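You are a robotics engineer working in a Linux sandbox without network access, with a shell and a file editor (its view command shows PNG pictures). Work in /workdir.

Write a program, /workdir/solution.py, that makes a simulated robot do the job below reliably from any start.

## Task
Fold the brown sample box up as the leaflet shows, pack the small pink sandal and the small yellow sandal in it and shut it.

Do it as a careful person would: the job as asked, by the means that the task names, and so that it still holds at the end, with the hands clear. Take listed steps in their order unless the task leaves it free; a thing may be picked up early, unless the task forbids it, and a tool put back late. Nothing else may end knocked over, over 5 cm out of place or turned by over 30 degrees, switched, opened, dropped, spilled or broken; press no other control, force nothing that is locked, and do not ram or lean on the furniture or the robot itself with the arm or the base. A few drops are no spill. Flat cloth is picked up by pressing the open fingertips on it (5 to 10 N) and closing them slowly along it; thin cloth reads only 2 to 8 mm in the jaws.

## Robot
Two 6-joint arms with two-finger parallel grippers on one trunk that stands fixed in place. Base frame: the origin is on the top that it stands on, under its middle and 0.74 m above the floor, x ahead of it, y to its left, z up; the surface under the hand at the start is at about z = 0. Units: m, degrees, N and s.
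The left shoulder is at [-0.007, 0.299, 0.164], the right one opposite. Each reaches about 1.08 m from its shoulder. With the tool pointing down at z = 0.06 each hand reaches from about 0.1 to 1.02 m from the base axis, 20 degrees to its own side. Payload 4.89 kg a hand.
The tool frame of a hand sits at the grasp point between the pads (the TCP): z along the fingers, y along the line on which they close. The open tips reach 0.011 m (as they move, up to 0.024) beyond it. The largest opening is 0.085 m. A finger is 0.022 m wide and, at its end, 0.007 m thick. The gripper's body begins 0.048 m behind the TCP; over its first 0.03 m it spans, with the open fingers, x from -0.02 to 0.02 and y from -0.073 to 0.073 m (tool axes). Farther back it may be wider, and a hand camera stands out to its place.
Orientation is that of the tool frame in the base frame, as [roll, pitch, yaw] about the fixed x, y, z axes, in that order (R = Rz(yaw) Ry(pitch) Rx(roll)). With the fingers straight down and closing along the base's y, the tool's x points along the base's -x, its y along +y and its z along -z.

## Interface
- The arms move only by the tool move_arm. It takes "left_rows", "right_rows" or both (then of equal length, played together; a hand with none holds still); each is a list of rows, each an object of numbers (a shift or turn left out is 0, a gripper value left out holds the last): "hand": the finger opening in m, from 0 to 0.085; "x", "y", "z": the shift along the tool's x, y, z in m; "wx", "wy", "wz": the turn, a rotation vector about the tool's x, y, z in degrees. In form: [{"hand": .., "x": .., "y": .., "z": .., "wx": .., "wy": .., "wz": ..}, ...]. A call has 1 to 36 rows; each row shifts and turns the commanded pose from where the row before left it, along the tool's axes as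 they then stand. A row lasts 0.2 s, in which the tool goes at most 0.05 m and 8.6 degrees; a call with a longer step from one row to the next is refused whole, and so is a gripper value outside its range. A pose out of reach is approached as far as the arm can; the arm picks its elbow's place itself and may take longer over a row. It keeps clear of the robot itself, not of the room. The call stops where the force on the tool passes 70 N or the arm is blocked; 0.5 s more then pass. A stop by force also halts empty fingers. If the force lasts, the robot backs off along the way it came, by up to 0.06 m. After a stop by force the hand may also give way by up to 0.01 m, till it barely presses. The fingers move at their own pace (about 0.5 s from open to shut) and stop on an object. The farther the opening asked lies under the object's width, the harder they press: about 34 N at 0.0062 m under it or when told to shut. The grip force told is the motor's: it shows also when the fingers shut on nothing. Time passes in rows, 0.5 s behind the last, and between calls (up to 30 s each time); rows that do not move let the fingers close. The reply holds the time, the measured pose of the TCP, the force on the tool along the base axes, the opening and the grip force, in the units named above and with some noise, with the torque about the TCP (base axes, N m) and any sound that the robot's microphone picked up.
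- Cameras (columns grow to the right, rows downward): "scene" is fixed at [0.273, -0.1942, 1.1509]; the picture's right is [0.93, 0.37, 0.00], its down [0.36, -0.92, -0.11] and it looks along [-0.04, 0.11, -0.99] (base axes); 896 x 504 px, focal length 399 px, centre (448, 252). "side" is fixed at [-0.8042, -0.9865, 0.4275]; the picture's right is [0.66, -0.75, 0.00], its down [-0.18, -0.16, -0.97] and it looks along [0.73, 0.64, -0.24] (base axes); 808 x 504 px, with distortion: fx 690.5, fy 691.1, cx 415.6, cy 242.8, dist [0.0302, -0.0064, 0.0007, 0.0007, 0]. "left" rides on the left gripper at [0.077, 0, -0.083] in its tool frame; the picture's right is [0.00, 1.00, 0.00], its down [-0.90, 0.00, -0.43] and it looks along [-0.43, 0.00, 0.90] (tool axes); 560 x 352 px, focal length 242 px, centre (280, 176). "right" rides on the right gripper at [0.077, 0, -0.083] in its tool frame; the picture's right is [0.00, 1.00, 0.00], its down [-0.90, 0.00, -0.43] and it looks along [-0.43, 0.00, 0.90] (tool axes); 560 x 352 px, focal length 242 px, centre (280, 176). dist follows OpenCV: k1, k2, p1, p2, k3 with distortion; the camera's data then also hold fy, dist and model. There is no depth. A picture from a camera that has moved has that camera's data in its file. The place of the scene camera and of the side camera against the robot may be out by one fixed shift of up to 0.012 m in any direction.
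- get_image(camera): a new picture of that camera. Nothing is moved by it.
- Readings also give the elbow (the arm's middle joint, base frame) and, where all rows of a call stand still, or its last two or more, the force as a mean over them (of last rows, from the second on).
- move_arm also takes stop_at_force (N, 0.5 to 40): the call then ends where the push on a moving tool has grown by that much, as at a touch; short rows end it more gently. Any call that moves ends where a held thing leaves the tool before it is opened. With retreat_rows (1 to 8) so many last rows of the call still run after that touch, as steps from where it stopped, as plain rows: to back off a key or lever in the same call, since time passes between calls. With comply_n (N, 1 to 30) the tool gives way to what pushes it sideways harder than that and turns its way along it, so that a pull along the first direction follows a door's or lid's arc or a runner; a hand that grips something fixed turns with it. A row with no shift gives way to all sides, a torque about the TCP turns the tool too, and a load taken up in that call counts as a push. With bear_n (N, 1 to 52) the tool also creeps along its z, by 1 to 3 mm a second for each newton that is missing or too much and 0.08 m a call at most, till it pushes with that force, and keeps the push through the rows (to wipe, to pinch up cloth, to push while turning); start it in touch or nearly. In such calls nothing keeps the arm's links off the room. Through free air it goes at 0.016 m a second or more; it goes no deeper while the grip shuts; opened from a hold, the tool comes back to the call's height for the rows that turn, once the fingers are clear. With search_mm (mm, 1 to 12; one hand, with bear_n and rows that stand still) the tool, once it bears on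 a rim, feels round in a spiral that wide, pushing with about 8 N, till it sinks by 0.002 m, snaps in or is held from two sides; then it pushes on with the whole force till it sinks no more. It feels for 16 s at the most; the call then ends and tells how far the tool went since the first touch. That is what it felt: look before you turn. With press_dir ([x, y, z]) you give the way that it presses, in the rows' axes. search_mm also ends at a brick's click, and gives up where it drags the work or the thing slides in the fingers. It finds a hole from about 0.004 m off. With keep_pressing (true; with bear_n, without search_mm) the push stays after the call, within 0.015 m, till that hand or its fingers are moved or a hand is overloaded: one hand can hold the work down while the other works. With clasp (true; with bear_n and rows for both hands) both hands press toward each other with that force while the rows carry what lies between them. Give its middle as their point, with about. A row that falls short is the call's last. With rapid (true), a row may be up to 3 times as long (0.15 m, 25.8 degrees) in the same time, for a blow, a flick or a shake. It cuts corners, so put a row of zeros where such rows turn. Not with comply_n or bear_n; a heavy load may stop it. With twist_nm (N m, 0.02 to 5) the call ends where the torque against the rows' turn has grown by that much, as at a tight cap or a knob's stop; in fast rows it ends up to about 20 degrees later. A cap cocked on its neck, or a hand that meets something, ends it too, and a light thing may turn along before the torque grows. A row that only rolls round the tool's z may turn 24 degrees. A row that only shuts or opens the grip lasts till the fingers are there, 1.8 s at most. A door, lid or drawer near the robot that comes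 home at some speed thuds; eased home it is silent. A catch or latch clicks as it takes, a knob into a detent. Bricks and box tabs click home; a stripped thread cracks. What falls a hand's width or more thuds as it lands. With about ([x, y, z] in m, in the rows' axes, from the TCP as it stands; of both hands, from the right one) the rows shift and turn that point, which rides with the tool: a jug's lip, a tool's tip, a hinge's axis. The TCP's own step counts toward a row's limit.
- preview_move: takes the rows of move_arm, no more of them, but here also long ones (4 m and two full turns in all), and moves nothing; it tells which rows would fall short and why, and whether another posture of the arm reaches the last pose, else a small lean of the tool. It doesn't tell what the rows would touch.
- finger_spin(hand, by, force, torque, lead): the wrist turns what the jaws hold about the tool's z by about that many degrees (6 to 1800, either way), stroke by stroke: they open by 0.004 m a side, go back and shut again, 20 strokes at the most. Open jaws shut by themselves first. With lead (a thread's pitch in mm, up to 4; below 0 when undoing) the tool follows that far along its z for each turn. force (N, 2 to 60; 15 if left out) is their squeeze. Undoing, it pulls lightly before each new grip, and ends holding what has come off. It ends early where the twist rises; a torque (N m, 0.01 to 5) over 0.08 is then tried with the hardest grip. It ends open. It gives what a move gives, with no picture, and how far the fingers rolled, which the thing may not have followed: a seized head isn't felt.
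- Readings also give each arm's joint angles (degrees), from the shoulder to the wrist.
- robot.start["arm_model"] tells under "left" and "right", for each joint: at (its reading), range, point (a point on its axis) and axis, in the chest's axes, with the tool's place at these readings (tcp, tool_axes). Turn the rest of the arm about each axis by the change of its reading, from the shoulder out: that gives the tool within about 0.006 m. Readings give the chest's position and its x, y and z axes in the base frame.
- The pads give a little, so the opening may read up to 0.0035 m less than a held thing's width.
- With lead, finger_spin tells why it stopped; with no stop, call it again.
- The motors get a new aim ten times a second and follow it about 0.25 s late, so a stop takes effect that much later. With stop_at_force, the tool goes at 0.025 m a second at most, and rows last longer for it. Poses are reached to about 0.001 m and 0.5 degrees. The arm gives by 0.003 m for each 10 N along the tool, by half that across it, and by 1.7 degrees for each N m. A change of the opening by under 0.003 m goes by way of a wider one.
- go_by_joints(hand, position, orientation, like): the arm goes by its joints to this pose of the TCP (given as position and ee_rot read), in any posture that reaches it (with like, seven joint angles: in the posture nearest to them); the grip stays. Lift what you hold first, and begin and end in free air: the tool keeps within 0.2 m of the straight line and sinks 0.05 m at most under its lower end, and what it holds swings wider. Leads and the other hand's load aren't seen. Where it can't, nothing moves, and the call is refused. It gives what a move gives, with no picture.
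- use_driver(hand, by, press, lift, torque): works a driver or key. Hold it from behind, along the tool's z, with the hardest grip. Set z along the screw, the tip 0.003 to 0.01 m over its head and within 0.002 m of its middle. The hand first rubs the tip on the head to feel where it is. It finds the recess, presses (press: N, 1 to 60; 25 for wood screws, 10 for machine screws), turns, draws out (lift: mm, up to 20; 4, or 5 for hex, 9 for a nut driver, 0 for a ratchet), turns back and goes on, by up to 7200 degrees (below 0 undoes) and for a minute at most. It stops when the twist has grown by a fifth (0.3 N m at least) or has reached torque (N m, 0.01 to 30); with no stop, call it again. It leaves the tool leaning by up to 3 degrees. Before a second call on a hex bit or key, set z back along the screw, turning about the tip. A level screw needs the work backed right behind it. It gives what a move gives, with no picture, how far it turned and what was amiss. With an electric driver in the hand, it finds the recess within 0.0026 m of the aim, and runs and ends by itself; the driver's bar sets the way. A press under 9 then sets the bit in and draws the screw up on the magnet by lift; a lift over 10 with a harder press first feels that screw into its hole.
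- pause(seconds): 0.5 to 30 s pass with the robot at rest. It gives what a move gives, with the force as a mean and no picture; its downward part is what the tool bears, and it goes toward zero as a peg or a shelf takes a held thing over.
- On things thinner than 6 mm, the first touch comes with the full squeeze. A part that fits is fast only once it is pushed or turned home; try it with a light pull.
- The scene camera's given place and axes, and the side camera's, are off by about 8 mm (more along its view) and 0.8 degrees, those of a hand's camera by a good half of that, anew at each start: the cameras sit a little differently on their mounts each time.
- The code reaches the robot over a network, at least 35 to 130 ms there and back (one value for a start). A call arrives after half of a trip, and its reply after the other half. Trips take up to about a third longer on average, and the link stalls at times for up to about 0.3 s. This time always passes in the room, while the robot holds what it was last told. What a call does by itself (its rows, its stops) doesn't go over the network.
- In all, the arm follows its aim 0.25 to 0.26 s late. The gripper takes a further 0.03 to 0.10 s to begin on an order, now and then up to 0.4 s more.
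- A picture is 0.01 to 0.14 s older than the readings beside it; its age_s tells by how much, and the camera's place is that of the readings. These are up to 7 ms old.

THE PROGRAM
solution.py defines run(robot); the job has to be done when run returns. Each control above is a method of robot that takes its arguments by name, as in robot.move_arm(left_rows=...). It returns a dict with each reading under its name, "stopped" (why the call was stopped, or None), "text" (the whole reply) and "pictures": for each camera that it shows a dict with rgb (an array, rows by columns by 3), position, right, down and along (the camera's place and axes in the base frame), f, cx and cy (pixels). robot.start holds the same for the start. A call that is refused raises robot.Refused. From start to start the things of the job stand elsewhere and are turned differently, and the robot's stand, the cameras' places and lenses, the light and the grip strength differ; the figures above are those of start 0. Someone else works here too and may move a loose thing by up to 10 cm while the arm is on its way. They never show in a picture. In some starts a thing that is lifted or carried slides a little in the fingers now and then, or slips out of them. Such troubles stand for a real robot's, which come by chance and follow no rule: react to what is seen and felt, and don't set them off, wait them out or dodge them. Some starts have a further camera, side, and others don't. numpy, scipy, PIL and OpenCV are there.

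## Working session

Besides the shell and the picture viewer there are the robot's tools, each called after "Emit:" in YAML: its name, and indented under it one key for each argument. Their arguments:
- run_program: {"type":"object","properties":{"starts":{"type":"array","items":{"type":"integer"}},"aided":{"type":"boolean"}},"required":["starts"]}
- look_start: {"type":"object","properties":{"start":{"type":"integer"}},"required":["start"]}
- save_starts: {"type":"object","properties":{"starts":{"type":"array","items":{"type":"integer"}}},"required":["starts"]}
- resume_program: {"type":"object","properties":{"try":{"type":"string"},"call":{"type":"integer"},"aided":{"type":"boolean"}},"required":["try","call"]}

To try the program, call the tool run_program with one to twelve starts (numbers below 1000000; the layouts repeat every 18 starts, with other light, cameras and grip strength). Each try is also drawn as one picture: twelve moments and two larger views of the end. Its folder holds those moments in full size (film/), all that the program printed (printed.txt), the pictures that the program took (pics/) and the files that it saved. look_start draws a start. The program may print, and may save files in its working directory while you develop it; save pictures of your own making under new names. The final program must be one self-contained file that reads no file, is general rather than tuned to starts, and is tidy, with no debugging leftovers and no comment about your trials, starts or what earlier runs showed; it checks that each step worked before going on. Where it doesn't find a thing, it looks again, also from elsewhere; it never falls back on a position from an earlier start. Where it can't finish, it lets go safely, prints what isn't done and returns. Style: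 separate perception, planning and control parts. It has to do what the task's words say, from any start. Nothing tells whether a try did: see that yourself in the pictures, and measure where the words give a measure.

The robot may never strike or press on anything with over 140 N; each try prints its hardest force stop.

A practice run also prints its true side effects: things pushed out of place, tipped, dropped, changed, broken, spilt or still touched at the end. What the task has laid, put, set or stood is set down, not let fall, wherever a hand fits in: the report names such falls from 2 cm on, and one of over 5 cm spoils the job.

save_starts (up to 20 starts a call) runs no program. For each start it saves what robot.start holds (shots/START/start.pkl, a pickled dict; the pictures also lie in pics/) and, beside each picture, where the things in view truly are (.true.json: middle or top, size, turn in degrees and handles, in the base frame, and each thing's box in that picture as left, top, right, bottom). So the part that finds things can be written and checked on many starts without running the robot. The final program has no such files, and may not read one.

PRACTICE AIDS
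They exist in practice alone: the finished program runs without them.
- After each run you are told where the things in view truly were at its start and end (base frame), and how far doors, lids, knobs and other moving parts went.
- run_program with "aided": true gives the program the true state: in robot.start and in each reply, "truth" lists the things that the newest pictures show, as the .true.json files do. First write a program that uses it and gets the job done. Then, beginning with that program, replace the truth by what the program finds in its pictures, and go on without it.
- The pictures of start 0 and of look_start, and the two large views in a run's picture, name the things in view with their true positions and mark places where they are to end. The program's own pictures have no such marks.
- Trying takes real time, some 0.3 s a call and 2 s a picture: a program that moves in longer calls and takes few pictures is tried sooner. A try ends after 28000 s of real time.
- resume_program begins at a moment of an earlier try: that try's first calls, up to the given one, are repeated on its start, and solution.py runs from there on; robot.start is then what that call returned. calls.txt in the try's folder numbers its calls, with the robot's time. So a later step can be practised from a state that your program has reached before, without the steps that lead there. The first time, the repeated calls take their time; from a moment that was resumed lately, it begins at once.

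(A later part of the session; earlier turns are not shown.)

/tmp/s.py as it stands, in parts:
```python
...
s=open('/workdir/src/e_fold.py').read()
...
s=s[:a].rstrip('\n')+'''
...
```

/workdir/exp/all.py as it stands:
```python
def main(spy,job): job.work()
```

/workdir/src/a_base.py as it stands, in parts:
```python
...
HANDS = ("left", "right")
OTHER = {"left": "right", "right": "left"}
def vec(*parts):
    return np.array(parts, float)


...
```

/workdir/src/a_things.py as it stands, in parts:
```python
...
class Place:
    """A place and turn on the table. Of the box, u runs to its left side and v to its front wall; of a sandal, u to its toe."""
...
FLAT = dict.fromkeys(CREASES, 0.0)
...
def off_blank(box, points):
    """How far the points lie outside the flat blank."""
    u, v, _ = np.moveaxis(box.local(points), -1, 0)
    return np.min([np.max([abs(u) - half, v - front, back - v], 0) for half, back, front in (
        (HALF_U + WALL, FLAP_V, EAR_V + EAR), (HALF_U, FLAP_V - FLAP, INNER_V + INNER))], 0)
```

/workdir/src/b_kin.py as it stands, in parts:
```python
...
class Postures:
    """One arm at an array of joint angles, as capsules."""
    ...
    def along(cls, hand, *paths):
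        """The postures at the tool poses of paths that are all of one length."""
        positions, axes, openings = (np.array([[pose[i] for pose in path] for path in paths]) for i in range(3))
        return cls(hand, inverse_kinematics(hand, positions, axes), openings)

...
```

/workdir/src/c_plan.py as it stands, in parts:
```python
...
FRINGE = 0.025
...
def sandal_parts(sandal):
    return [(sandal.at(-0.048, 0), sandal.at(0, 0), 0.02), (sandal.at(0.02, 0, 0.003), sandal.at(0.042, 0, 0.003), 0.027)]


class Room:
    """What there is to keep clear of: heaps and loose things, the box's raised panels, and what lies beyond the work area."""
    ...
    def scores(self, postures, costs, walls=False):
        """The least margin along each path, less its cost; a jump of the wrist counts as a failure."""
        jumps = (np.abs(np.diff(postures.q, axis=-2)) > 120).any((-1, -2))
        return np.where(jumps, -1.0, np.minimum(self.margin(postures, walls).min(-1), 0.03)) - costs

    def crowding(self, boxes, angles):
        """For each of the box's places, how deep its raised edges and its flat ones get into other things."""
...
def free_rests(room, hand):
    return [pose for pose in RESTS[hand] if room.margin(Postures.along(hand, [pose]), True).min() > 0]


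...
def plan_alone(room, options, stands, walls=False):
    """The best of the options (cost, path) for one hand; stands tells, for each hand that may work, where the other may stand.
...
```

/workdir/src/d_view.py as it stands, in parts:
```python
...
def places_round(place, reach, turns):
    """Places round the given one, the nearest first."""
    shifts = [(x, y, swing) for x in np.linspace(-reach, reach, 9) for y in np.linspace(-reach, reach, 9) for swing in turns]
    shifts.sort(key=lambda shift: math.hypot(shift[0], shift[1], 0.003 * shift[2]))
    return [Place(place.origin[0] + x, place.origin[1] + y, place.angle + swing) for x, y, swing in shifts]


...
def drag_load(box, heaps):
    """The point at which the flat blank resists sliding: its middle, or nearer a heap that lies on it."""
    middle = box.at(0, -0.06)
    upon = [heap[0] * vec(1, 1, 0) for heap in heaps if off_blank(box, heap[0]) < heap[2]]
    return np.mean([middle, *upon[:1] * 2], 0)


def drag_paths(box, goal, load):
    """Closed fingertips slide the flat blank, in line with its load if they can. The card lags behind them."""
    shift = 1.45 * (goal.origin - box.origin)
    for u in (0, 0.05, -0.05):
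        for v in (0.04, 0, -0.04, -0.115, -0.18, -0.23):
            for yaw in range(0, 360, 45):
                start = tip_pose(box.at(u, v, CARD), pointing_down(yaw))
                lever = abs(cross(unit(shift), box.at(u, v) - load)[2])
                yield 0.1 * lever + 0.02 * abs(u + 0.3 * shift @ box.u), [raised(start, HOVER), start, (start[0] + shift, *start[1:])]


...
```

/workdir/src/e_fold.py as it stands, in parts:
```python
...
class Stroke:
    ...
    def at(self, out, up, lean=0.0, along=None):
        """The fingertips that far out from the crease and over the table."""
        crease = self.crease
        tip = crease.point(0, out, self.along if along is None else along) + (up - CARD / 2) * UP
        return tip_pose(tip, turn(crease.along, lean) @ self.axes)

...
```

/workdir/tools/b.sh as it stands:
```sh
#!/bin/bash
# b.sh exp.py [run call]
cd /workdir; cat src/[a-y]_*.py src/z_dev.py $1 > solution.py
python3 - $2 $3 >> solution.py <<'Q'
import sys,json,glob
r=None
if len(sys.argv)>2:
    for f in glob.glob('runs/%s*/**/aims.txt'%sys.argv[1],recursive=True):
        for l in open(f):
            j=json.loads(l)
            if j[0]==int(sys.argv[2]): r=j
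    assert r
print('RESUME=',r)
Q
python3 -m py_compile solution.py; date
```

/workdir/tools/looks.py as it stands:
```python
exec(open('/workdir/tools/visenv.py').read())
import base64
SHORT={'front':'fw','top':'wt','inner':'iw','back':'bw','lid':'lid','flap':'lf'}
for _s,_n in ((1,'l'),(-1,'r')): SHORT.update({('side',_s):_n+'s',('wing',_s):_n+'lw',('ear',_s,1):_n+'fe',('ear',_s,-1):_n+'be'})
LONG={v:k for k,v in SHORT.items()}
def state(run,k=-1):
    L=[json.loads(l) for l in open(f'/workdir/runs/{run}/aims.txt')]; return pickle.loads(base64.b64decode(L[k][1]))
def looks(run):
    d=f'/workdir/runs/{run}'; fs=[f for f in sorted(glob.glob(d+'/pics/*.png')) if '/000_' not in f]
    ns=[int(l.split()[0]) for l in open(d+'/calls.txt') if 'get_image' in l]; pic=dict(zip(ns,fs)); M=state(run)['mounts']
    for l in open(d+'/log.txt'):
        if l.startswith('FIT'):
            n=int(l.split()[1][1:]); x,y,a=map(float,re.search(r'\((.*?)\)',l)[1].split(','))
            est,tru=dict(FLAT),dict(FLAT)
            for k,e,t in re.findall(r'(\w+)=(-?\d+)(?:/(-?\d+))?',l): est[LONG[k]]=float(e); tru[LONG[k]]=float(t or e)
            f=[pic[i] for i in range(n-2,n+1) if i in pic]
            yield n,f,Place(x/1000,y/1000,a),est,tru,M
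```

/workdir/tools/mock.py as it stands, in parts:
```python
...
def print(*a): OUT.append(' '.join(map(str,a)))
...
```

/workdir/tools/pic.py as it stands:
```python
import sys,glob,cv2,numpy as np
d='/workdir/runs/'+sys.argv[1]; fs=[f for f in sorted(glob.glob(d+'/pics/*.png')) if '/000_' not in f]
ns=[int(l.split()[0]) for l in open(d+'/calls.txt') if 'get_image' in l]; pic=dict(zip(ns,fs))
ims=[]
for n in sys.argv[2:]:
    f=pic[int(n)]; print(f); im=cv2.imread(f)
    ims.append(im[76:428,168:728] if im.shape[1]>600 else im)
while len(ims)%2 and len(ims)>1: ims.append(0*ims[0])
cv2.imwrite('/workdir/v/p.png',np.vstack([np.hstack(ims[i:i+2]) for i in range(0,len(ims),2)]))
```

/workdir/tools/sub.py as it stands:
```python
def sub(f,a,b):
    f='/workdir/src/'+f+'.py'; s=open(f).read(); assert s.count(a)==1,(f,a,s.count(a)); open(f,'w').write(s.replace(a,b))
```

```bash
cd /workdir; cut -c1-170 runs/086_start23/log.txt | tail -22 | head -12; cat > /tmp/f2.py <<'E'
exec(open('/workdir/tools/looks.py').read())
st=state('086_start23'); 
print([(np.round(h[0]*1000),np.round(h[1]*1000),round(h[2]*1000)) for h in st['heaps']], st['sandals'], st['box'])
room=Room(st['heaps'],[p for s in st['sandals'].values() for p in sandal_parts(Place(*s))])
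box=Place(*st['box'])
places=places_round(box,0.1,(0,)); ov=Room(st['heaps']).crowding(places,FLAT)[1]; goal=places[np.argmin(ov)]; print(ov[0],ov.min(),goal.origin)
options=list(drag_paths(box,goal,drag_load(box,st['heaps'])))
costs=vec(*[c for c,_ in options])
for hand in HANDS:
    P=Postures.along(hand,*[p for _,p in options]); s=room.scores(P,0*costs)
    print(hand,np.round(1000*s.reshape(18,8).max(1)))
    print(plan_alone(room,options,{hand:[st['aim'][OTHER[hand]],*free_rests(room,OTHER[hand])]})[0],len(free_rests(room,OTHER[hand])))
print(np.round(1000*costs[::8]))
E
python3 /tmp/f2.py; sed -n '/STEP pack the pink/,$p' runs/086_start32/log.txt | cut -c1-170 | grep -v reach; cat tools/mock.py
```

```text
 #30 reach l 23 [-115  351  151] F [-1 -1  0] w53.3 [ 1 -1] 0   
 #31 carry_sandal l 5 [-117  350   47] F [ 1  0 -1] w53.3 [ 1 -1] 0   
 #32 carry_sandal l 3 [-116  351   28] F [0 1 0] w53.3 [ 1 -1] 0   
 #33 move_sandal l 4 [-116  351   28] F [ 0 -1  0] w61.2 [ 1 -1] 0   
 #34 move_sandal l 4 [-116  352  154] F [0 0 0] w61.2 [ 1 -1] 0   
sandal yellow (225,134,-180.0) [0.0 1.0 0.0] (0.015, 0)
PRINT Trouble with the step 'pull the blank clear': no room to slide the blank
FIT #38 t68 (232,-235,-12.7) [-0.8 -1.5 0.0] 159 0 [0.5 0.7 0.2]   0.4s
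STEP pull the blank clear #38 t68 14:06:17 (232,-235,-12.7) [-0.8 -1.5 0.0]
PRINT Trouble with the step 'pull the blank clear': no room to slide the blank
FIT #41 t68 (232,-235,-12.7) [-0.8 -1.2 0.1] 159 0 [0.5 0.7 0.2]   0.3s
STEP pull the blank clear #41 t68 14:06:19 (232,-235,-12.7) [-0.8 -1.2 0.1]
[(array([370., 370., -25.]), array([370., 370., -25.]), 175), (array([ 430., -720.,    0.]), array([ 430., -720.,    5.]), 145), (array([ 460., -720.,    0.]), array([ 460., -720.,    5.]), 145), (array([ 490., -720.,    0.]), array([ 490., -720.,    5.]), 145), (array([ 520., -720.,    0.]), array([ 520., -720.,    5.]), 145), (array([ 570., -720.,    0.]), array([ 570., -720.,   25.]), 125), (array([ 620., -390.,    0.]), array([ 620., -390.,   25.]), 125), (array([ 620., -360.,    0.]), array([ 620., -360.,   25.]), 125), (array([320., 300.,   0.]), array([320., 300.,  29.]), 121), (array([ 610., -720.,    0.]), array([ 610., -720.,   35.]), 115), (array([ 620., -320.,    0.]), array([ 620., -320.,   35.]), 115), (array([ 620., -290.,    0.]), array([ 620., -290.,   38.]), 112), (array([ 620., -250.,    0.]), array([ 620., -250.,   45.]), 105), (array([ 620., -220.,    0.]), array([ 620., -220.,   45.]), 105), (array([ 620., -190.,    0.]), array([ 620., -190.,   45.]), 105), (array([420., -20.,   0.]), array([420., -20.,  52.]), 87), (array([450., -30.,   0.]), array([450., -30.,  48.]), 80), (array([ 360., -650.,    0.]), array([ 360., -650.,   45.]), 75), (array([ 170., -720.,    0.]), array([ 170., -720.,   39.]), 65), (array([410.,  30.,   0.]), array([410.,  30.,  35.]), 59), (array([240., 230.,   0.]), array([240., 230.,  27.]), 45), (array([390.,  60.,   0.]), array([390.,  60.,  27.]), 45), (array([500., 270.,   0.]), array([500., 270.,  27.]), 45), (array([ 560.,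 -130.,    0.]), array([ 560., -130.,   27.]), 45), (array([550., 370.,   0.]), array([550., 370.,  21.]), 35), (array([570., 370.,   0.]), array([570., 370.,  21.]), 35), (array([590., 370.,   0.]), array([590., 370.,  21.]), 35), (array([610., 370.,   0.]), array([610., 370.,  21.]), 35), (array([ 230., -720.,    0.]), array([ 230., -720.,   16.]), 27), (array([ 250., -720.,    0.]), array([ 250., -720.,   15.]), 25), (array([ 520., -470.,    0.]), array([ 520., -470.,   15.]), 25), (array([ 450., -110.,    0.]), array([ 450., -110.,   14.]), 23), (array([510.,  30.,   0.]), array([510.,  30.,  10.]), 17), (array([490., 220.,   0.]), array([490., 220.,   9.]), 15)] {'pink': (0.07, 0.201, -74.5), 'yellow': (0.22499999999999998, 0.134, -180.0)} (0.2321224336488926, -0.23452359288414654, -12.683408596051123)
0.052941126284033406 -0.0 [ 0.18 -0.26  0.  ]
left [   30.    28.     8.   -32.   -67.   -76.    30.    28.     9.   -25.   -50. -1000.    30.    30.    13.   -30.   -70.   -97.]
-0.005 1
right [  -27.   -44.   -98. -1000. -1000. -1000.   -13.   -35.   -44. -1000. -1000. -1000.   -33.   -46. -1000. -1000. -1000. -1000.]
-0.005 1
[40. 37. 34. 28. 23. 19. 37. 34. 31. 25. 20. 16. 44. 41. 38. 32. 27. 23.]
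STEP pack the pink sandal #309 t526 14:12:03 (192,-131,37.4) [1.0 -0.5 0.4]
FIT #312 t526 (192,-131,37.3) [1.1 -0.5 0.3] 259 5 [0.6 0.5 0.2]  fw=90/90 wt=85/81 iw=95/98 bw=34/35 lid=5/4 lf=61/63 ls=91/90 llw=94/90 lfe=89/90 lbe=95/93 rs=88/89 rlw
transfer -0.001 ('left', 'straps', 180, -17, 0, '(167,-152,-52.7)') 0.1s
sandal pink (53,176,76.0) [-1.9 -0.5 0.0] (0.015, 0)
 #316 move_sandal l 3 [ 87 338  86] F [-1  1 -1] w66.0 [-1  0] 0   
 #317 move_sandal l 12 [ 87 337  26] F [0 0 0] w66.0 [-1  0] 0   
 #318 move_sandal l 4 [ 87 337  27] F [-1 -1  3] w10.2 [-1  0] 0   
 #319 move_sandal l 4 [ 87 337  26] F [-1  0  1] w59.5 [-1  0] 0   
 #320 move_sandal l 4 [ 88 339 150] F [0 0 0] w59.6 [-1  0] 0   
PRINT Trouble with the step 'pack the pink sandal': the jaws missed the pink sandal or lost it
FIT #326 t554 (192,-131,37.4) [0.9 -0.8 0.4] 208 6 [0.6 0.4 0.2]  fw=90/90 wt=85/81 iw=95/98 bw=34/35 lid=5/4 lf=61/63 ls=91/90 llw=94/90 lfe=89/90 lbe=95/93 rs=88/89 rlw
STEP pack the pink sandal #326 t554 14:12:20 (192,-131,37.4) [0.9 -0.8 0.4]
FIT #329 t554 (192,-131,37.4) [0.9 -0.8 0.4] 211 5 [0.6 0.4 0.2]  fw=90/90 wt=85/81 iw=95/98 bw=34/35 lid=4/4 lf=61/63 ls=90/90 llw=94/90 lfe=89/90 lbe=95/93 rs=88/89 rlw
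transfer 0.003 ('left', 'straps', 0, 0, 0, '(167,-153,127.4)') 0.0s
sandal pink (-2,94,77.0) [-0.2 1.0 1.0] (0.015, 0)
 #332 move_sandal l 3 [  1 310  84] F [ 0  0 -1] w65.7 [-1  1] 0   
 #333 move_sandal l 12 [  0 311  24] F [1 1 0] w65.7 [-1  1] 0   
 #334 move_sandal l 4 [ -1 311  24] F [-1  0  1] w52.5 [-1  1] 0   
 #335 carry_sandal l 5 [ -3 311 149] F [ 0 -1 -1] w53.3 [-1  1] 0   
 #337 carry_sandal l 5 [-32  19  50] F [ 0 -2  7] w53.3 [  1 -15] 1  iw=99 lid=3 
 #338 carry_sandal l 3 [-32  18  29] F [-1 -1  4] w53.3 [  1 -15] 1  iw=100 wt=80 
 #339 move_sandal l 4 [-32  18  29] F [ 0  0 -1] w61.2 [  1 -13] 1  wt=79 
 #340 move_sandal l 4 [-32  20 151] F [-1 -1 -1] w61.2 [  1 -13] 1   
sandal pink (169,-155,127.0) [-0.1 1.1 0.0] (0.018, 0)
FIT #344 t575 (201,-140,38.5) [0.8 0.4 0.5] 263 7 [0.6 0.5 0.2]  fw=90/90 wt=85/79 iw=95/100 bw=34/35 lid=4/3 lf=61/63 ls=92/90 llw=94/90 lfe=89/90 lbe=95/93 rs=88/89 rlw
STEP pack the yellow sandal #344 t575 14:12:34 (201,-140,38.5) [0.8 0.4 0.5]
FIT #347 t575 (201,-140,38.5) [0.8 0.4 0.5] 265 7 [0.6 0.5 0.2]  fw=90/90 wt=85/79 iw=95/100 bw=34/35 lid=4/3 lf=62/63 ls=92/90 llw=94/90 lfe=89/90 lbe=95/93 rs=88/89 rlw
transfer 0.001 ('right', 'straps', 180, 0, 9, '(229,-121,-51.5)') 0.2s
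sandal yellow (150,152,0.0) [-1.0 1.0 0.0] (0.015, 0)
 #351 move_sandal r 3 [156 244  87] F [ 0 -1  0] w66.0 [-1  0] 0   
 #352 move_sandal r 12 [156 243  27] F [ 0 -1  1] w66.0 [-1  0] 0   
 #353 move_sandal r 4 [156 243  28] F [ 0 -1  0] w51.0 [-1  0] 0   
 #354 carry_sandal r 5 [156 245 152] F [ 0  1 -1] w51.0 [-1  0] 0   
 #356 carry_sandal r 5 [ 30 -25  52] F [ 0  0 -1] w51.0 [-1  0] 0   
 #357 carry_sandal r 3 [ 30 -25  31] F [ 0 -1  0] w51.0 [-1  0] 0   
 #358 move_sandal r 4 [ 30 -25  31] F [0 0 0] w60.5 [-1  0] 0   
 #359 move_sandal r 4 [ 30 -25 154] F [0 0 0] w60.5 [-1  0] 0   
sandal yellow (232,-120,-51.5) [-0.5 2.3 0.5] (0.018, 0)
FIT #363 t598 (202,-141,38.3) [0.6 -0.9 0.3] 199 1 [0.5 0.5 0.2]  fw=90/90 wt=85/79 iw=95/100 bw=36/35 lid=4/3 lf=61/63 ls=90/90 llw=92/90 lfe=89/90 lbe=95/93 rs=89/89 rl
STEP shut the lid #363 t598 14:12:49 (202,-141,38.3) [0.6 -0.9 0.3]
pair 0.004 ('right', 12, 81) 0.7s
FIT #367 t600 (202,-141,38.2) [0.9 -1.1 0.2] 199 0 [0.2 0.2 0.1]  fw=90/90 wt=85/79 iw=95/100 bw=36/35 lid=4/3 lf=61/63 ls=90/90 llw=93/90 lfe=89/90 lbe=95/93 rs=89/89 rl
 #368 carry r 2 [118  31  52] F [0 0 0] w70.6 [-1  1] 0   
 #369 carry r 5 [101  32  52] F [0 0 1] w3.0 [-1  1] 0   
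 #370 carry r 2 [101  32  52] F [0 0 0] w3.0 [0 0] 0   
 #371 carry r 6 [117  31 122] F [0 1 0] w70.0 [0 0] 0   
pair 0.004 ('right', 12, 81) 0.8s
FIT #376 t615 (190,-130,37.4) [-0.1 0.3 0.4] 230 9 [0.4 0.4 0.2]  fw=91/90 wt=85/79 iw=95/100 bw=34/35 lid=4/3 lf=63/63 ls=90/90 llw=92/90 lfe=89/90 lbe=95/93 rs=88/89 rl
 #377 pin l 2 [101  83  90] F [0 0 1] w0.0 [0 0] 0   
 #378 pin l 2 [100  81  87] F [-3  1 20] w0.0 [0 0] 0   
 #379 pin l 1 [100  81  87] F [-5  0 23] w0.0 [0 0] 0   
 #380 push_lid r 22 [ 22 -27 158] F [ 1 -1  1] w0.0 [1 0] 0  bw=90 lid=43 
 #381 push_lid r 8 [ 24 -54 124] F [-1  0  1] w85.1 [0 1] 0   
 #382 push_lid r 7 [ 23 -58  75] F [ 0 -1  0] w85.1 [0 1] 0  lid=66 
 #383 unpin l 4 [137  86 155] F [0 0 0] w0.0 [0 1] 0   
 #385 tuck_flap l 2 [ 25 136  90] F [0 0 0] w0.0 [0 1] 0   
 #386 tuck_flap l 9 [25 90 90] F [1 2 0] w0.0 [0 1] 0  lf=99 lid=65 
 #387 tuck_flap r 6 [ 24 -59  61] F [ 1 -4  4] w85.7 [0 1] 0  bw=88 lf=97 lid=79 
 #388 tuck_flap l 4 [ 26 137 140] F [0 0 0] w0.0 [0 2] 0  lf=95 
 #389 tuck_flap r 9 [ 23 -58  45] F [-2  1 13] w86.3 [0 2] 0  lbe=90 lf=88 lid=91 rbe=90 
 #390 tuck_flap r 4 [ 22 -63 145] F [ 0  0 -1] w85.2 [ 0 -2] 0   
FIT #394 t646 (191,-131,36.9) [0.6 0.2 -0.1] 290 0 [0.2 0.2 0.1]  fw=89/90 wt=85/79 iw=95/100 bw=87/88 lid=92/91 lf=88/88 ls=91/90 llw=92/90 lfe=89/90 lbe=95/90 rs=90/89 
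END #394 t646 14:13:33 bw=88 fw=90 iw=100 lbe=90 lf=88 lfe=90 lid=91 llw=90 ls=90 rbe=90 rfe=90 rlw=93 rs=89 wt=79 shirt=430,-20
exec(open('/workdir/tools/visenv.py').read())
import traceback
OUT=[]
def print(*a): OUT.append(' '.join(map(str,a)))
fmt=lambda p:p and '(%.0f,%.0f,%.0f)'%(*p.origin[:2]*1000,p.angle)
class Rob:
    class Refused(Exception): pass
    def __init__(s,st): s.start=st
    def pause(s,**k): pass
class MArms(Arms):
    rows=0; calls=0
    def pose(s,h): return s.aim[h][:2] if hasattr(s,'aim') else Arms.pose(s,h)
    def width(s,h): return 0.085 if not hasattr(s,'aim') else {0.0:0.003,0.004:0.01,0.01:0.052}.get(s.aim[h][2],s.aim[h][2])
    def force(s,h): return vec(0,0,50)
    def send(s,h,poses,**o):
        s.rows+=len(poses); s.calls+=1; s.aim[h]=poses[-1]; s.reading={'text':'click click','stopped':None}
        if not Postures.along(h,poses).reached.all(): print('  UNREACHED',h,traceback.extract_stack()[-4].name)
        return None,len(poses)
def raise_panel(arms,hand,hold,stroke,angle): arms.pin(OTHER[hand],hold,40); arms.must(hand,stroke.start,*stroke.arc(15,85,7))
rng=np.random.default_rng(0)
class MJob(Job):
    def views(s,*c): return [None]
    def look(s):
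        s.angles.update(s.guesses[0]); s.guesses=[{}]; s.box=Place(*(s.box.origin[:2]+rng.normal(0,0.0012,2)),s.box.angle+rng.normal(0,0.4))
    def survey(s):
        s.box=start_box(s.s); t=s.box.at(0.02,0.02)
        for hand in HANDS[::-1]:
            s.arms.reach(s.room(), {OTHER[hand]: RESTS[OTHER[hand]][-1]})
            for d,y in ((0.36,180),(0.3,-90),(0.27,0)): s.peer(t,d,y,(hand,))
        s.peer(vec(0.16,0.14,0),0.34,0,('left',))
        s.sandals={c:start_sandal(s.s,c) for c in COLOURS}; s.heaps=pickle.load(open('v/H%d.pkl'%(s.s if s.s in(0,6,13,3) else (13,3,0)[s.s%3]),'rb'))
    def carry(s,goal): Job.carry(s,goal); print('  carry',fmt(s.box))
    def drag(s,goal): Job.drag(s,goal); print('  DRAG',fmt(s.box))
    def persist(s,what,done,action,*a):
        def act(): print(what[:14],'t%.0f'%(s.arms.rows*0.2+s.arms.calls*0.65)); action()
        Job.persist(s,what,done,act,*a)
def search_sandal(v,c,low,high):
    return LAST.pop(0)
_pt,_pp,_pl=plan_transfer,plan_pair,plan_legs
LAST=[]
def plan_transfer(room,sandal,goals,grips,stands,b):
    t=time.time(); r=_pt(room,sandal,goals,grips,stands,b); print('  transfer',fmt(sandal),round(r[0]*1000),r[1] and (r[1][0],*r[1][1],fmt(r[1][2][1])),len(goals),'%.1fs'%(time.time()-t))
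    if r[1]: LAST[:]=[sandal,r[1][2][1]]
    return r
def plan_pair(*a):
    r=_pp(*a); OUT[-1]+=' %d%s'%(r[0]*1000,'%s%d'%(r[1][0][0],r[1][1]) if r[1] else '-'); return r
def plan_legs(*a):
    t=time.time(); r=_pl(*a); OUT[-1]+=' {%s%s}'%(''.join(h[0]+str(len(p)) for h,p in r) if r is not None else 'NONE','' if time.time()-t<2 else ' %.0fs'%(time.time()-t)) if r!=[] else ''; return r
def job(s):
    OUT[:]=['== %d'%s]; t=time.time(); j=MJob(Rob(pickle.load(open(f'shots/{s}/start.pkl','rb')))); j.arms=MArms(j.robot); j.s=s
    try: j.work(); print('DONE t%.0f'%(j.arms.rows*0.2+j.arms.calls*0.65),j.arms.calls,'%.0fs'%(time.time()-t))
    except Failed as e: print('FAILED',e)
    except Exception as e: print(traceback.format_exc())
    return '\n'.join(OUT)
if __name__=='__main__':
    for r in pmap(job,[int(a) for a in sys.argv[1:]] or range(18)): sys.stdout.write(r+'\n')
```

```bash
cd /workdir; grep -E '#33[0-9] ' runs/086_start32/log.txt | cut -c1-200; python3 tools/pic.py 086_start32 331 341 342 343
```

```text
 #330 reach l 11 [  0 309 149] F [0 0 0] w65.7 [-1  1] 0   
 #332 move_sandal l 3 [  1 310  84] F [ 0  0 -1] w65.7 [-1  1] 0   
 #333 move_sandal l 12 [  0 311  24] F [1 1 0] w65.7 [-1  1] 0   
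 #334 move_sandal l 4 [ -1 311  24] F [-1  0  1] w52.5 [-1  1] 0   
 #335 carry_sandal l 5 [ -3 311 149] F [ 0 -1 -1] w53.3 [-1  1] 0   
 #336 reach l 12 [-33  22 152] F [-1  0  0] w53.3 [-1  1] 0   
 #337 carry_sandal l 5 [-32  19  50] F [ 0 -2  7] w53.3 [  1 -15] 1  iw=99 lid=3 
 #338 carry_sandal l 3 [-32  18  29] F [-1 -1  4] w53.3 [  1 -15] 1  iw=100 wt=80 
 #339 move_sandal l 4 [-32  18  29] F [ 0  0 -1] w61.2 [  1 -13] 1  wt=79 
/workdir/runs/086_start32/pics/362_left.png
/workdir/runs/086_start32/pics/372_left.png
/workdir/runs/086_start32/pics/373_scene.png
/workdir/runs/086_start32/pics/374_left.png
```

View /workdir/v/p.png

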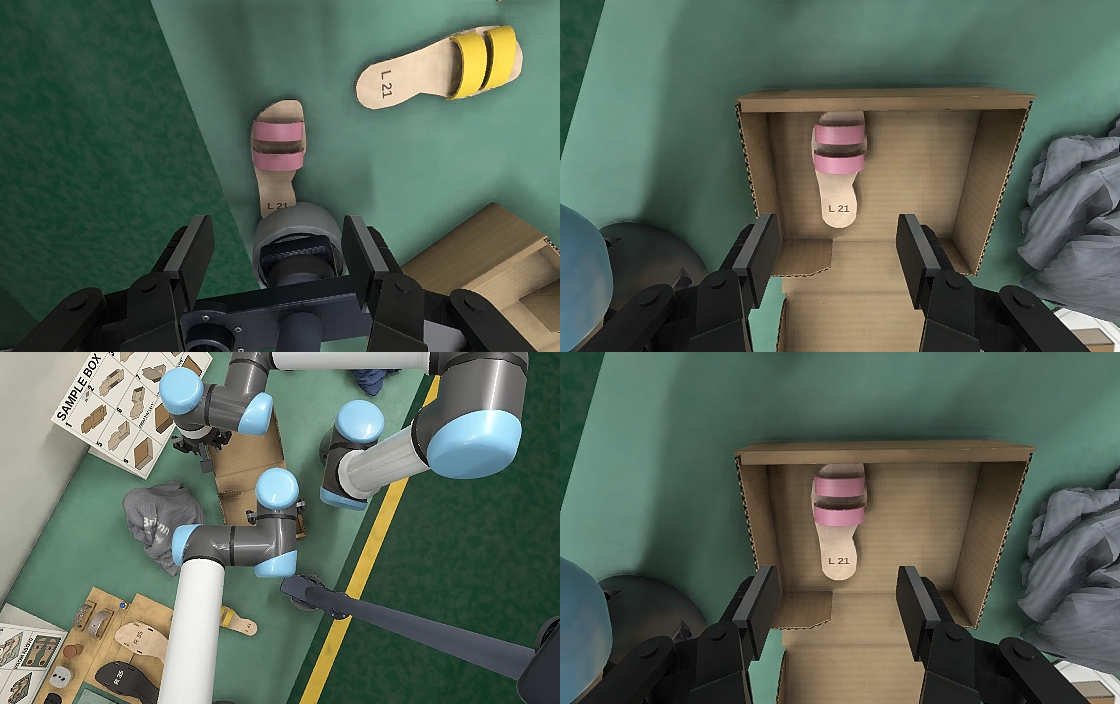

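```bash
cd /workdir; cat > /tmp/s.py <<'E'
exec(open('/workdir/tools/sub.py').read())
sub('d_view','''    middle = box.at(0, -0.06)
    upon = [heap[0] * vec(1, 1, 0) for heap in heaps if off_blank(box, heap[0]) < heap[2]]
    return np.mean([middle, *upon[:1] * 2], 0)
''','''    depths = [Room([heap]).crowding([box], FLAT)[1][0] for heap in heaps]
    upon = [heaps[np.argmax(depths)][0] * vec(1, 1, 0)] if max(depths, default=0) > FRINGE else []
    return np.mean([box.at(0, -0.06), *upon * 2], 0)
''')
sub('d_view','''yield 0.1 * lever + 0.02 * abs(u + 0.3 * shift @ box.u), [raised''','''yield 0.03 * lever + 0.006 * abs(u + 0.3 * shift @ box.u), [raised''')
E
python3 /tmp/s.py; python3 /tmp/f2.py | tail -n +2; sed -i 's/    def force(s,h): return vec(0,0,50)/    def force(s,h): return vec(0,0,50*(s.aim[h][2]==0))/; s/^def raise_panel(arms,hand,hold,stroke,angle): arms.pin(OTHER\[hand\],hold,40); /def raise_panel(arms,hand,hold,stroke,angle): /' tools/mock.py; for r in runs/086_start31 runs/086_start35 runs/075_start29; do sed -n '/STEP pull/,/STEP fold/p' $r/log.txt | grep -E 'STEP|drag|FIT' | cut -c1-150; done; cat src/a_vision.py
```

```text
0.052941126284033406 -0.0 [ 0.18 -0.26  0.  ]
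left [   30.    28.     8.   -32.   -67.   -76.    30.    28.     9.   -25.   -50. -1000.    30.    30.    13.   -30.   -70.   -97.]
0.029401133483130195 1
right [  -27.   -44.   -98. -1000. -1000. -1000.   -13.   -35.   -44. -1000. -1000. -1000.   -33.   -46. -1000. -1000. -1000. -1000.]
-0.005 1
[1. 2. 3. 4. 6. 7. 2. 3. 4. 6. 7. 8. 1. 1. 2. 4. 5. 6.]
STEP pull the blank clear #23 t47 14:05:42 (231,-195,0.8) [0.1 -0.2 0.1]
FIT #39 t76 (231,-195,0.9) [0.2 -0.0 0.2] 148 4 [0.6 0.5 0.2]   0.4s
 #42 drag l 25 [-106    3   26] F [ 5  0 13] w0.0 [-68 -27] 4  lfe=1 
 #43 drag l 5 [-33  27 141] F [0 0 0] w0.0 [ 8 -3] 4   
FIT #46 t86 (164,-223,5.0) [0.4 -0.2 -6.0] 173 5 [0.5 0.7 0.2]   0.2s
STEP fold the left side up #46 t86 14:06:19 (164,-223,5.0) [0.4 -0.2 -6.0]
STEP pull the blank clear #23 t47 14:05:50 (211,-269,-1.9) [0.8 1.0 -0.0]
FIT #39 t73 (210,-269,-2.0) [0.4 0.8 -0.1] 246 21 [0.3 0.4 0.1]   0.3s
 #43 drag l 10 [-34  -2  27] F [ 4  0 14] w0.0 [-21  -4] 1   
 #44 drag l 5 [-11  -1 141] F [1 1 0] w0.0 [ 3 -4] 1   
FIT #47 t81 (189,-271,-1.2) [-0.0 1.5 -0.0] 271 21 [0.3 0.4 0.1]   0.4s
STEP fold the left side up #47 t81 14:06:16 (189,-271,-1.2) [-0.0 1.5 -0.0]
STEP pull the blank clear #23 t48 13:31:02 (180,-223,13.7) [0.6 0.0 -0.0]
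FIT #39 t78 (179,-223,13.6) [0.3 -0.1 -0.1] 104 0 [0.7 1.  0.2]   0.3s
 #43 drag l 10 [ 9 -7 27] F [-1 -6 15] w0.3 [ 5 23] -1   
 #44 drag l 5 [  4 -31 138] F [0 0 0] w0.3 [-1  0] -1   
FIT #47 t86 (179,-198,13.4) [-0.0 0.3 0.5] 135 0 [0.6 0.6 0.2]   0.4s
STEP fold the left side up #47 t86 13:31:29 (179,-198,13.4) [-0.0 0.3 0.5]

# ----------------------------------------------------------------------------------------------
# Perception
# ----------------------------------------------------------------------------------------------

CAMERAS = ("scene", "left", "right")
MOUNT_DOUBT = np.array([(0.008, 0.008, 0.016, 0.8, 0.8, 0.8, 0.3), *[(0.004, 0.004, 0.009, 0.4, 0.4, 0.4, 0.3)] * 2])
WORK_AREA, TABLE_EDGE = (vec(-0.06, -0.45), vec(0.42, 0.38)), -0.045


def lookup(image, pixels):
    """The image's values at the pixels; zero beyond its border."""
    flat = pixels.astype(np.float32).reshape(len(pixels), -1, 2)
    return cv2.remap(image, flat, None, cv2.INTER_LINEAR).reshape(pixels.shape[:-1])


class View:
    """A picture, sorted by colour, with its camera. The mount holds that camera's shift, turn and edge bias."""

    def __init__(self, name, picture, mounts):
        self.camera, self.mounts = CAMERAS.index(name), mounts
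        self.position = vec(*picture["position"])
        self.axes = frame(vec(*picture["along"]), vec(*picture["right"]))
        self.focal, self.centre = picture["f"], vec(picture["cx"], picture["cy"]) - 0.5
        rgb = cv2.GaussianBlur(np.asarray(picture["rgb"], np.float32), (0, 0), 0.8) + 4
        self.red, self.blue = (np.log(rgb[..., i] / rgb[..., 1]) for i in (0, 2))
        self.light = rgb[..., 1]
        self.card = self.where((self.red > 0.06) & (self.red < 0.5) & (self.blue < -0.16) & (self.blue > -0.7))
        self.green = self.where((self.red < -0.13) & (self.blue < -0.02))
        self.known = self.card + self.green
        self.straps = {"pink": self.where((self.red > 0.17) & (self.blue > -0.04)),
                       "yellow": self.where((self.red > -0.05) & (self.red < 0.4) & (self.blue < -0.6))}
        self.pale = np.maximum(self.where(self.red > 0) * np.clip(4 * self.blue + 1.7, 0.1, 1), self.straps["yellow"])
        self.pale += np.log(np.maximum(self.light, 60) / np.median(self.light))

    def where(self, condition):
        return (condition & (self.light > 22)).astype(np.float32)

    def in_camera(self, points, mounts=None):
        mount = (self.mounts if mounts is None else mounts)[self.camera]
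        return ((points - self.position) @ self.axes - mount[:3]) @ Rotation.from_rotvec(mount[3:6], degrees=True).as_matrix()

    def pixels(self, points, mounts=None):
        local = self.in_camera(points, mounts)
        return self.centre + self.focal * local[..., :2] / np.maximum(local[..., 2:], 0.02)

    def sample(self, image, points):
        return lookup(image, self.pixels(points))


def outline(view, frames):
    """Points along the box's outline in the view: their panel, place in the blank, pixel and outward direction."""
    hulls, samples = [], []
    for panel, (slab, axes, origin) in enumerate(zip(SLABS, *frames)):
        corners = view.pixels(slab @ axes.T + origin)
        first = cv2.convexHull(corners.astype(np.float32), returnPoints=False).ravel()
        second = np.roll(first, -1)
        edges = corners[second] - corners[first]
        lengths = np.hypot(*edges.T) + 1e-9
        normals = edges[:, ::-1] * vec(1, -1) / lengths[:, None]
        hulls.append((normals, dots(normals, corners[first])))
        for a, b, length, normal in zip(slab[first], slab[second], lengths, normals):
            count = int(min(length / 4, np.linalg.norm(b - a) / 0.005))
            samples += [(panel, *(a + (b - a) * (i + 0.5) / count), *normal) for i in range(count)]
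    samples = np.array(samples)
    panels, spots, normals = samples[:, 0].astype(int), samples[:, 1:4], samples[:, 4:]
    points = placed(frames, panels, spots)
    pixels = view.pixels(points)
    probes = pixels + vec(0, 4, -2.5)[:, None, None] * normals
    apart = np.min([(probes @ sides.T - offsets).max(-1) for sides, offsets in hulls], 0)
    kept = (apart[0] > -0.05) & (apart[1] > 2.5) & (apart[2] < -0.5) & (view.in_camera(points)[:, 2] > 0.05)
    kept &= ((pixels > 0) & (pixels < view.light.shape[::-1])).all(1)
    return panels[kept], spots[kept], pixels[kept], normals[kept]


def placed(frames, panels, spots):
    return np.einsum("nij,nj->ni", frames[0][panels], spots) + frames[1][panels]


def card_edges(view, pixels, normals, reach):
    """How far out from each pixel the card gives way to the green ground; not a number where that isn't seen."""
    offsets = np.arange(-reach - 3, reach + 4.0)
    line = pixels[:, None] + offsets[:, None] * normals[:, None]
    red, card, green = lookup(view.red, line) + 0.05, lookup(view.card, line) > 0.7, lookup(view.green, line) > 0.7
    before, after = red[:, 3:-4], red[:, 4:-3]
    found = (before > 0) & (after <= 0) & (card[:, 1:-6] | card[:, :-7]) & (green[:, 6:-1] | green[:, 7:])
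    places = np.where(found, offsets[3:-4] + before / np.maximum(before - after, 1e-6), np.inf)
    nearest = places[np.arange(len(places)), np.argmin(np.abs(places), 1)]
    return np.where(np.isfinite(nearest), nearest, np.nan)


class Fit:
    """The box's place and crease angles that make its outline agree with the views.

    The state holds x, y, the turn and the creases' angles, and with calibrate also the cameras' mounts."""

    def __init__(self, views, box, angles, loose=(), calibrate=False):
        self.views, self.size = views, 3 + len(CREASES)
        self.state = self.expected = vec(*box.origin[:2], box.angle, *[angles[crease] for crease in CREASES])
        self.doubt = vec(0.01, 0.01, 3, *[15 if crease in loose else 4 if abs(angles[crease]) > 8 else 0.7 for crease in CREASES])
        if calibrate:
            self.state, self.doubt = np.append(self.state, views[0].mounts), np.append(self.doubt, MOUNT_DOUBT)
            self.expected = np.append(self.expected, 0 * MOUNT_DOUBT)
        self.refine(*(0.02, 0.012) * calibrate, 0.012, 0.007, 0.004, 0.003)
        self.box, self.angles = self.unpacked(self.state)
        self.agreed, self.denied = votes(views, self.box, self.angles)
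        self.merit = self.agreed - self.denied
        self.plausible = self.agreed > max(40, 5 * self.denied)
        self.sound = self.plausible and (self.spread[:3] < (0.0012, 0.0012, 0.6)).all()

    @staticmethod
    def unpacked(state):
        return Place(*state[:3]), dict(zip(CREASES, state[3:]))

    def frames(self, state):
        return panel_frames(*self.unpacked(state))

    def mounts(self, state):
        return state[self.size:].reshape(3, -1) if len(state) > self.size else self.views[0].mounts

    def matches(self, reach):
        for view in self.views:
            panels, spots, pixels, normals = outline(view, self.frames(self.state))
            if len(panels):
                pixel = np.median(view.in_camera(placed(self.frames(self.state), panels, spots))[:, 2]) / view.focal
                span = int(np.clip(reach / pixel, 3, 25))
                out = card_edges(view, pixels, normals, span)
                seen = ~np.isnan(out)
                yield view, panels[seen], spots[seen], (pixels + out[:, None] * normals)[seen], normals[seen], span

    def misses(self, state, matches):
        frames, mounts = self.frames(state), self.mounts(state)
        return np.concatenate([np.zeros(0)] + [
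            dots(view.pixels(placed(frames, panels, spots), mounts) - pixels, normals) + mounts[view.camera, 6]
            for view, panels, spots, pixels, normals, _ in matches])

    def refine(self, *reaches):
        """Finds the edges within each reach of the outline in turn, and moves the outline onto them."""
        for reach in reaches:
            matches = list(self.matches(reach))
            misses = self.misses(self.state, matches)
            slopes = np.column_stack([(self.misses(self.state + 0.01 * step, matches) - misses) / 0.01
                                      for step in np.diag(self.doubt)])
            spans = np.concatenate([np.zeros(0)] + [np.full(len(match[1]), match[-1]) for match in matches])
            offset, change = (self.state - self.expected) / self.doubt, np.zeros(len(self.state))
            for share in (1.0, 0.5, 0.3, 0.2, 0.2):
                weights = 0.3 / (1 + ((misses + slopes @ change) / (share * spans)) ** 2) ** 2
                covariance = np.linalg.inv(slopes.T * weights @ slopes + np.eye(len(change)))
                change = -covariance @ (slopes.T @ (weights * misses) + offset)
            self.state = self.state + change * self.doubt
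            self.spread = np.sqrt(np.diag(covariance)) * self.doubt
            self.views[0].mounts[:] = self.mounts(self.state)


def votes(views, box, angles):
    """At how many points of the box's outline the views bear it out, and at how many they don't."""
    frames, agreed, denied = panel_frames(box, angles), 0, 0
    for view in views:
        _, _, pixels, normals = outline(view, frames)
        if len(pixels):
            met = np.abs(card_edges(view, pixels, normals, 3)) < 2
            wrong = (lookup(view.green, pixels - 2.5 * normals) > 0.7) | (lookup(view.card, pixels + 3 * normals) > 0.7)
            agreed, denied = agreed + met.sum(), denied + (wrong & ~met).sum()
    return agreed, denied


def best_place(layers, low, high, angles, cell):
    """The place between low and high, and the turn, at which a pattern meets the most evidence.

    Each layer has points of the pattern, their weights, and a function that gives the evidence at places in the room."""
    margin = math.ceil(max(np.hypot(*points[:, :2].T).max() for points, _, _ in layers) / cell) + 1
    nx, ny = np.ceil((high - low) / cell).astype(int) + 1
    grid, terms = grid_over(low - margin * cell, (nx + 2 * margin, ny + 2 * margin), cell), []
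    for points, weights, evidence in layers:
        maps = {height: evidence(grid + height * UP) for height in set(points[:, 2])}
        terms += [maps[height] * np.float32(weight) for height, weight in zip(points[:, 2], weights + np.zeros(len(points)))]
    points, best = np.concatenate([layer[0] for layer in layers]), (-np.inf,)
    for angle in angles:
        total = np.zeros((nx, ny), np.float32)
        for term, (i, j, _) in zip(terms, np.rint(points @ turn(UP, angle).T / cell).astype(int) + margin):
            total += term[i:i + nx, j:j + ny]
        i, j = np.unravel_index(np.argmax(total), total.shape)
        best = max(best, (total[i, j], low[0] + cell * i, low[1] + cell * j, angle))
    return Place(*best[1:])


def search_box(views, angles, low, high, turns):
    """Roughly where the box lies: card on its panels and none round it."""
    frames, inside, around = panel_frames(Place(0, 0, 0), angles), [], []
    shadows = [cv2.convexHull((slab @ axes.T + origin)[:, :2].astype(np.float32)) for slab, axes, origin in zip(SLABS, *frames)]
    for panel, axes, origin in zip(PANELS.values(), *frames):
        corners = np.array([(*corner, CARD) for corner in panel[3]]) @ axes.T + origin
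        for a, b in zip(corners, np.roll(corners, -1, 0)):
            out = unit(cross(b - a, axes[:, 2]))
            out *= np.sign(out @ (a - corners.mean(0)))
            for share in np.arange(0.008, np.linalg.norm(b - a), 0.02):
                point = a + share * unit(b - a)
                free = [far for far in (0.008, 0.025) if all(
                    cv2.pointPolygonTest(shadow, tuple((point + far * out)[:2]), True) < -0.004 for shadow in shadows)]
                around += [point + far * out for far in free]
                inside += [point - far * out for far in free or (0.01,)]
    points = np.array(inside + around)
    points[:, 2] = np.round(points[:, 2] / 0.02) * 0.02

    def evidence(places):
        return sum(view.sample(view.card - view.green, places) for view in views)

    return best_place([(points, np.repeat([1.0, -1.0], [len(inside), len(around)]), evidence)], low, high, turns, 0.006)


def ear_angle(views, box, angles, ear):
    """The angle at which a hand's camera shows the flutes of the ear's upper edge; None if none does."""
    (_, side, end), panel, best = ear, list(PANELS).index(ear), (0.2, None)
    lines = np.array([[(side * (HALF_U + EAR_OUTLINE[-1][1]), end * (EAR_V + far), CARD / 2 + aside)
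                       for far in np.linspace(0.008, 0.042, 35)] for aside in (0, 0.005, -0.005)])
    for angle in np.arange(-48.0, 112.0, 2.0):
        axes, origins = panel_frames(box, {**angles, ear: angle})
        edge, *beside = lines @ axes[panel].T + origins[panel]
        for view in (view for view in views if view.camera):
            light = np.log(view.sample(view.light, edge) + 1)
            clear = (view.sample(view.known, np.array(beside)) > 0.7).all(0) & (view.in_camera(edge)[:, 2] > 0.05)
            ripple = np.median(np.abs(light[6:] + light[:-6] - 2 * light[3:-3]) * clear[3:-3])
            best = max(best, (ripple, angle), key=lambda scored: scored[0])
    return best[1]


def refolded(fit, loose):
    """Tries other angles for one crease after another, while a good part of the outline is denied."""
    for _ in range(3):
        if fit.denied < 15:
            break
        changes = [(crease, fit.angles[crease] + sign * size) for crease in CREASES if crease in loose or not fit.plausible
                   for size in (4, 8, 15, 25, 40, 60, 85) for sign in (1, -1)]
        changes = [change for change in changes if min(-5, fit.angles[change[0]]) < change[1] < 115]
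        changes.sort(key=lambda change: -np.subtract(*votes(fit.views, fit.box, {**fit.angles, change[0]: change[1]})))
        fits = [Fit(fit.views, fit.box, {**fit.angles, crease: angle}, {crease}) for crease, angle in changes[:3]]
        fits = [other for other in fits if other.agreed > fit.agreed + 10 and other.denied < fit.denied - 8]
        if not fits:
            break
        fit = max(fits, key=lambda other: other.merit)
    return fit


def track_box(views, box, angles, guesses):
    """The best fit near the box's last place, or farther off. Each guess tells angles that creases may have now, the likeliest first."""
    loose = {crease for guess in guesses for crease in guess}

    def best_near(place):
        fits = [Fit(views, place, {**angles, **guess}, loose) for guess in guesses]
        best, unchanged = max(fits, key=lambda fit: fit.merit - 2 * fits.index(fit)), fits[guesses.index({})]
        if abs(best.merit - unchanged.merit) < 5 and any(abs(best.angles[crease] - unchanged.angles[crease]) > 25 for crease in loose):
            best.sound = False
        return best

    fit = best_near(box)
    if not fit.plausible:
        place = search_box(views, fit.angles, box.origin[:2] - 0.14, box.origin[:2] + 0.14, box.angle + np.arange(-60, 61, 4))
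        fit = max(fit, best_near(place), key=lambda other: other.merit)
    fit = refolded(fit, loose)
    for ear in EARS:
        if fit.angles["side", ear[1]] > 60 and (ear in loose or 0 < angles[ear] < 70):
            seen = ear_angle(views, fit.box, fit.angles, ear)
            if seen is not None and abs(seen - fit.angles[ear]) > 10:
                other = Fit(views, fit.box, {**fit.angles, ear: seen})
                fit = other if other.merit > fit.merit - 8 else fit
    return fit


ON_STRAPS = np.array([(u, v, z) for u in (0.01, 0.016, 0.022, 0.037, 0.042, 0.047)
                      for v, z in ((0, 0.028), (0.009, 0.028), (-0.009, 0.028), (0.018, 0.022), (-0.018, 0.022))])
OFF_STRAPS = np.array([(u, v, 0.028) for u in (-0.006, 0.001, 0.03, 0.055, 0.062) for v in (0, 0.009, -0.009)]
                      + [(u, v, 0.022) for u in (0.01, 0.022, 0.037, 0.047) for v in (0.029, -0.029)])


def shows_sandal(views, colour, sandal):
    """Whether a view from above shows the straps at that place."""
    for view in views:
        on, off = (view.sample(view.straps[colour], points @ sandal.axes.T + sandal.origin).mean() for points in (ON_STRAPS, OFF_STRAPS))
        if on - off > 0.4 and unit(view.position - sandal.origin)[2] > 0.6:
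            return True
    return False


def search_sandal(views, colour, low, high):
    """The sandal's place, by its straps and its sole's outline; None if no view shows it."""
    along = np.roll(SOLE, -1, 0) - np.roll(SOLE, 1, 0)
    outward = along[:, ::-1] * vec(-1, 1) / np.hypot(*along.T)[:, None]

    def straps(places):
        return sum(view.sample(view.straps[colour], places) for view in views) * (places[..., 0] > TABLE_EDGE)

    def sole(places):
        return sum(view.sample(view.pale, places) for view in views)

    sandal = Place(0, 0, 0)
    for cell, turns in ((0.004, np.arange(0, 360, 10)), (0.001, np.arange(-12, 13, 1.5))):
        rim = np.array([(*point, SOLE_TOP) for side in (-1, 1) for point in SOLE + side * (cell + 0.001) * outward])
        sandal = best_place([(ON_STRAPS, 1.0, straps), (OFF_STRAPS, -0.7, straps), (rim, np.repeat([0.6, -0.6], len(SOLE)), sole)],
                            low, high, sandal.angle + turns, cell)
        low, high = sandal.origin[:2] - 0.008, sandal.origin[:2] + 0.008
    return sandal if shows_sandal(views, colour, sandal) else None


def find_heaps(views, box, sandals):
    """Domes (two ends, radius) over whatever else stands on the table ahead of the robot."""
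    cell = 0.01
    grid = grid_over((0.17, -0.72), (46, 110), cell)

    def open_to(view, height):
        ground = view.position + (grid + height * UP - view.position) * view.position[2] / (view.position[2] - height)
        known = [(off_blank(box, ground) < cell) & (view.sample(view.card, ground) > 0.5)]
        known += [(np.abs(sandal.local(ground)) < (0.08, 0.04, 1)).all(-1) for sandal in sandals]
        return np.any(known, 0) | (view.sample(view.green * (view.red > -0.6), ground) > 0.5)

    free = np.all([np.any([open_to(view, height) for view in views], 0) for height in (0.0, 0.04)], 0)
    patches, _ = ndimage.label(free)
    depth = cell * (ndimage.distance_transform_edt(patches != np.argmax(np.bincount(patches[free]))) - 0.5)
    left, domes = depth.copy(), []
    while left.max() > 0.012 and len(domes) < 60:
        spot = np.unravel_index(np.argmax(left), left.shape)
        top = min(0.6 * depth[spot], 0.15 - depth[spot])
        domes.append((grid[spot] + min(0.0, top) * UP, grid[spot] + top * UP, depth[spot]))
        left[np.linalg.norm(grid - grid[spot], axis=-1) + depth < 1.1 * depth[spot] + 0.014] = 0
    return domes
```

```bash
cd /workdir; (timeout 900 python3 tools/mock.py > /tmp/mock.txt 2>&1 &) ; tools/b.sh exp/all.py
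```

```text
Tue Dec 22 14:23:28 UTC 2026
```

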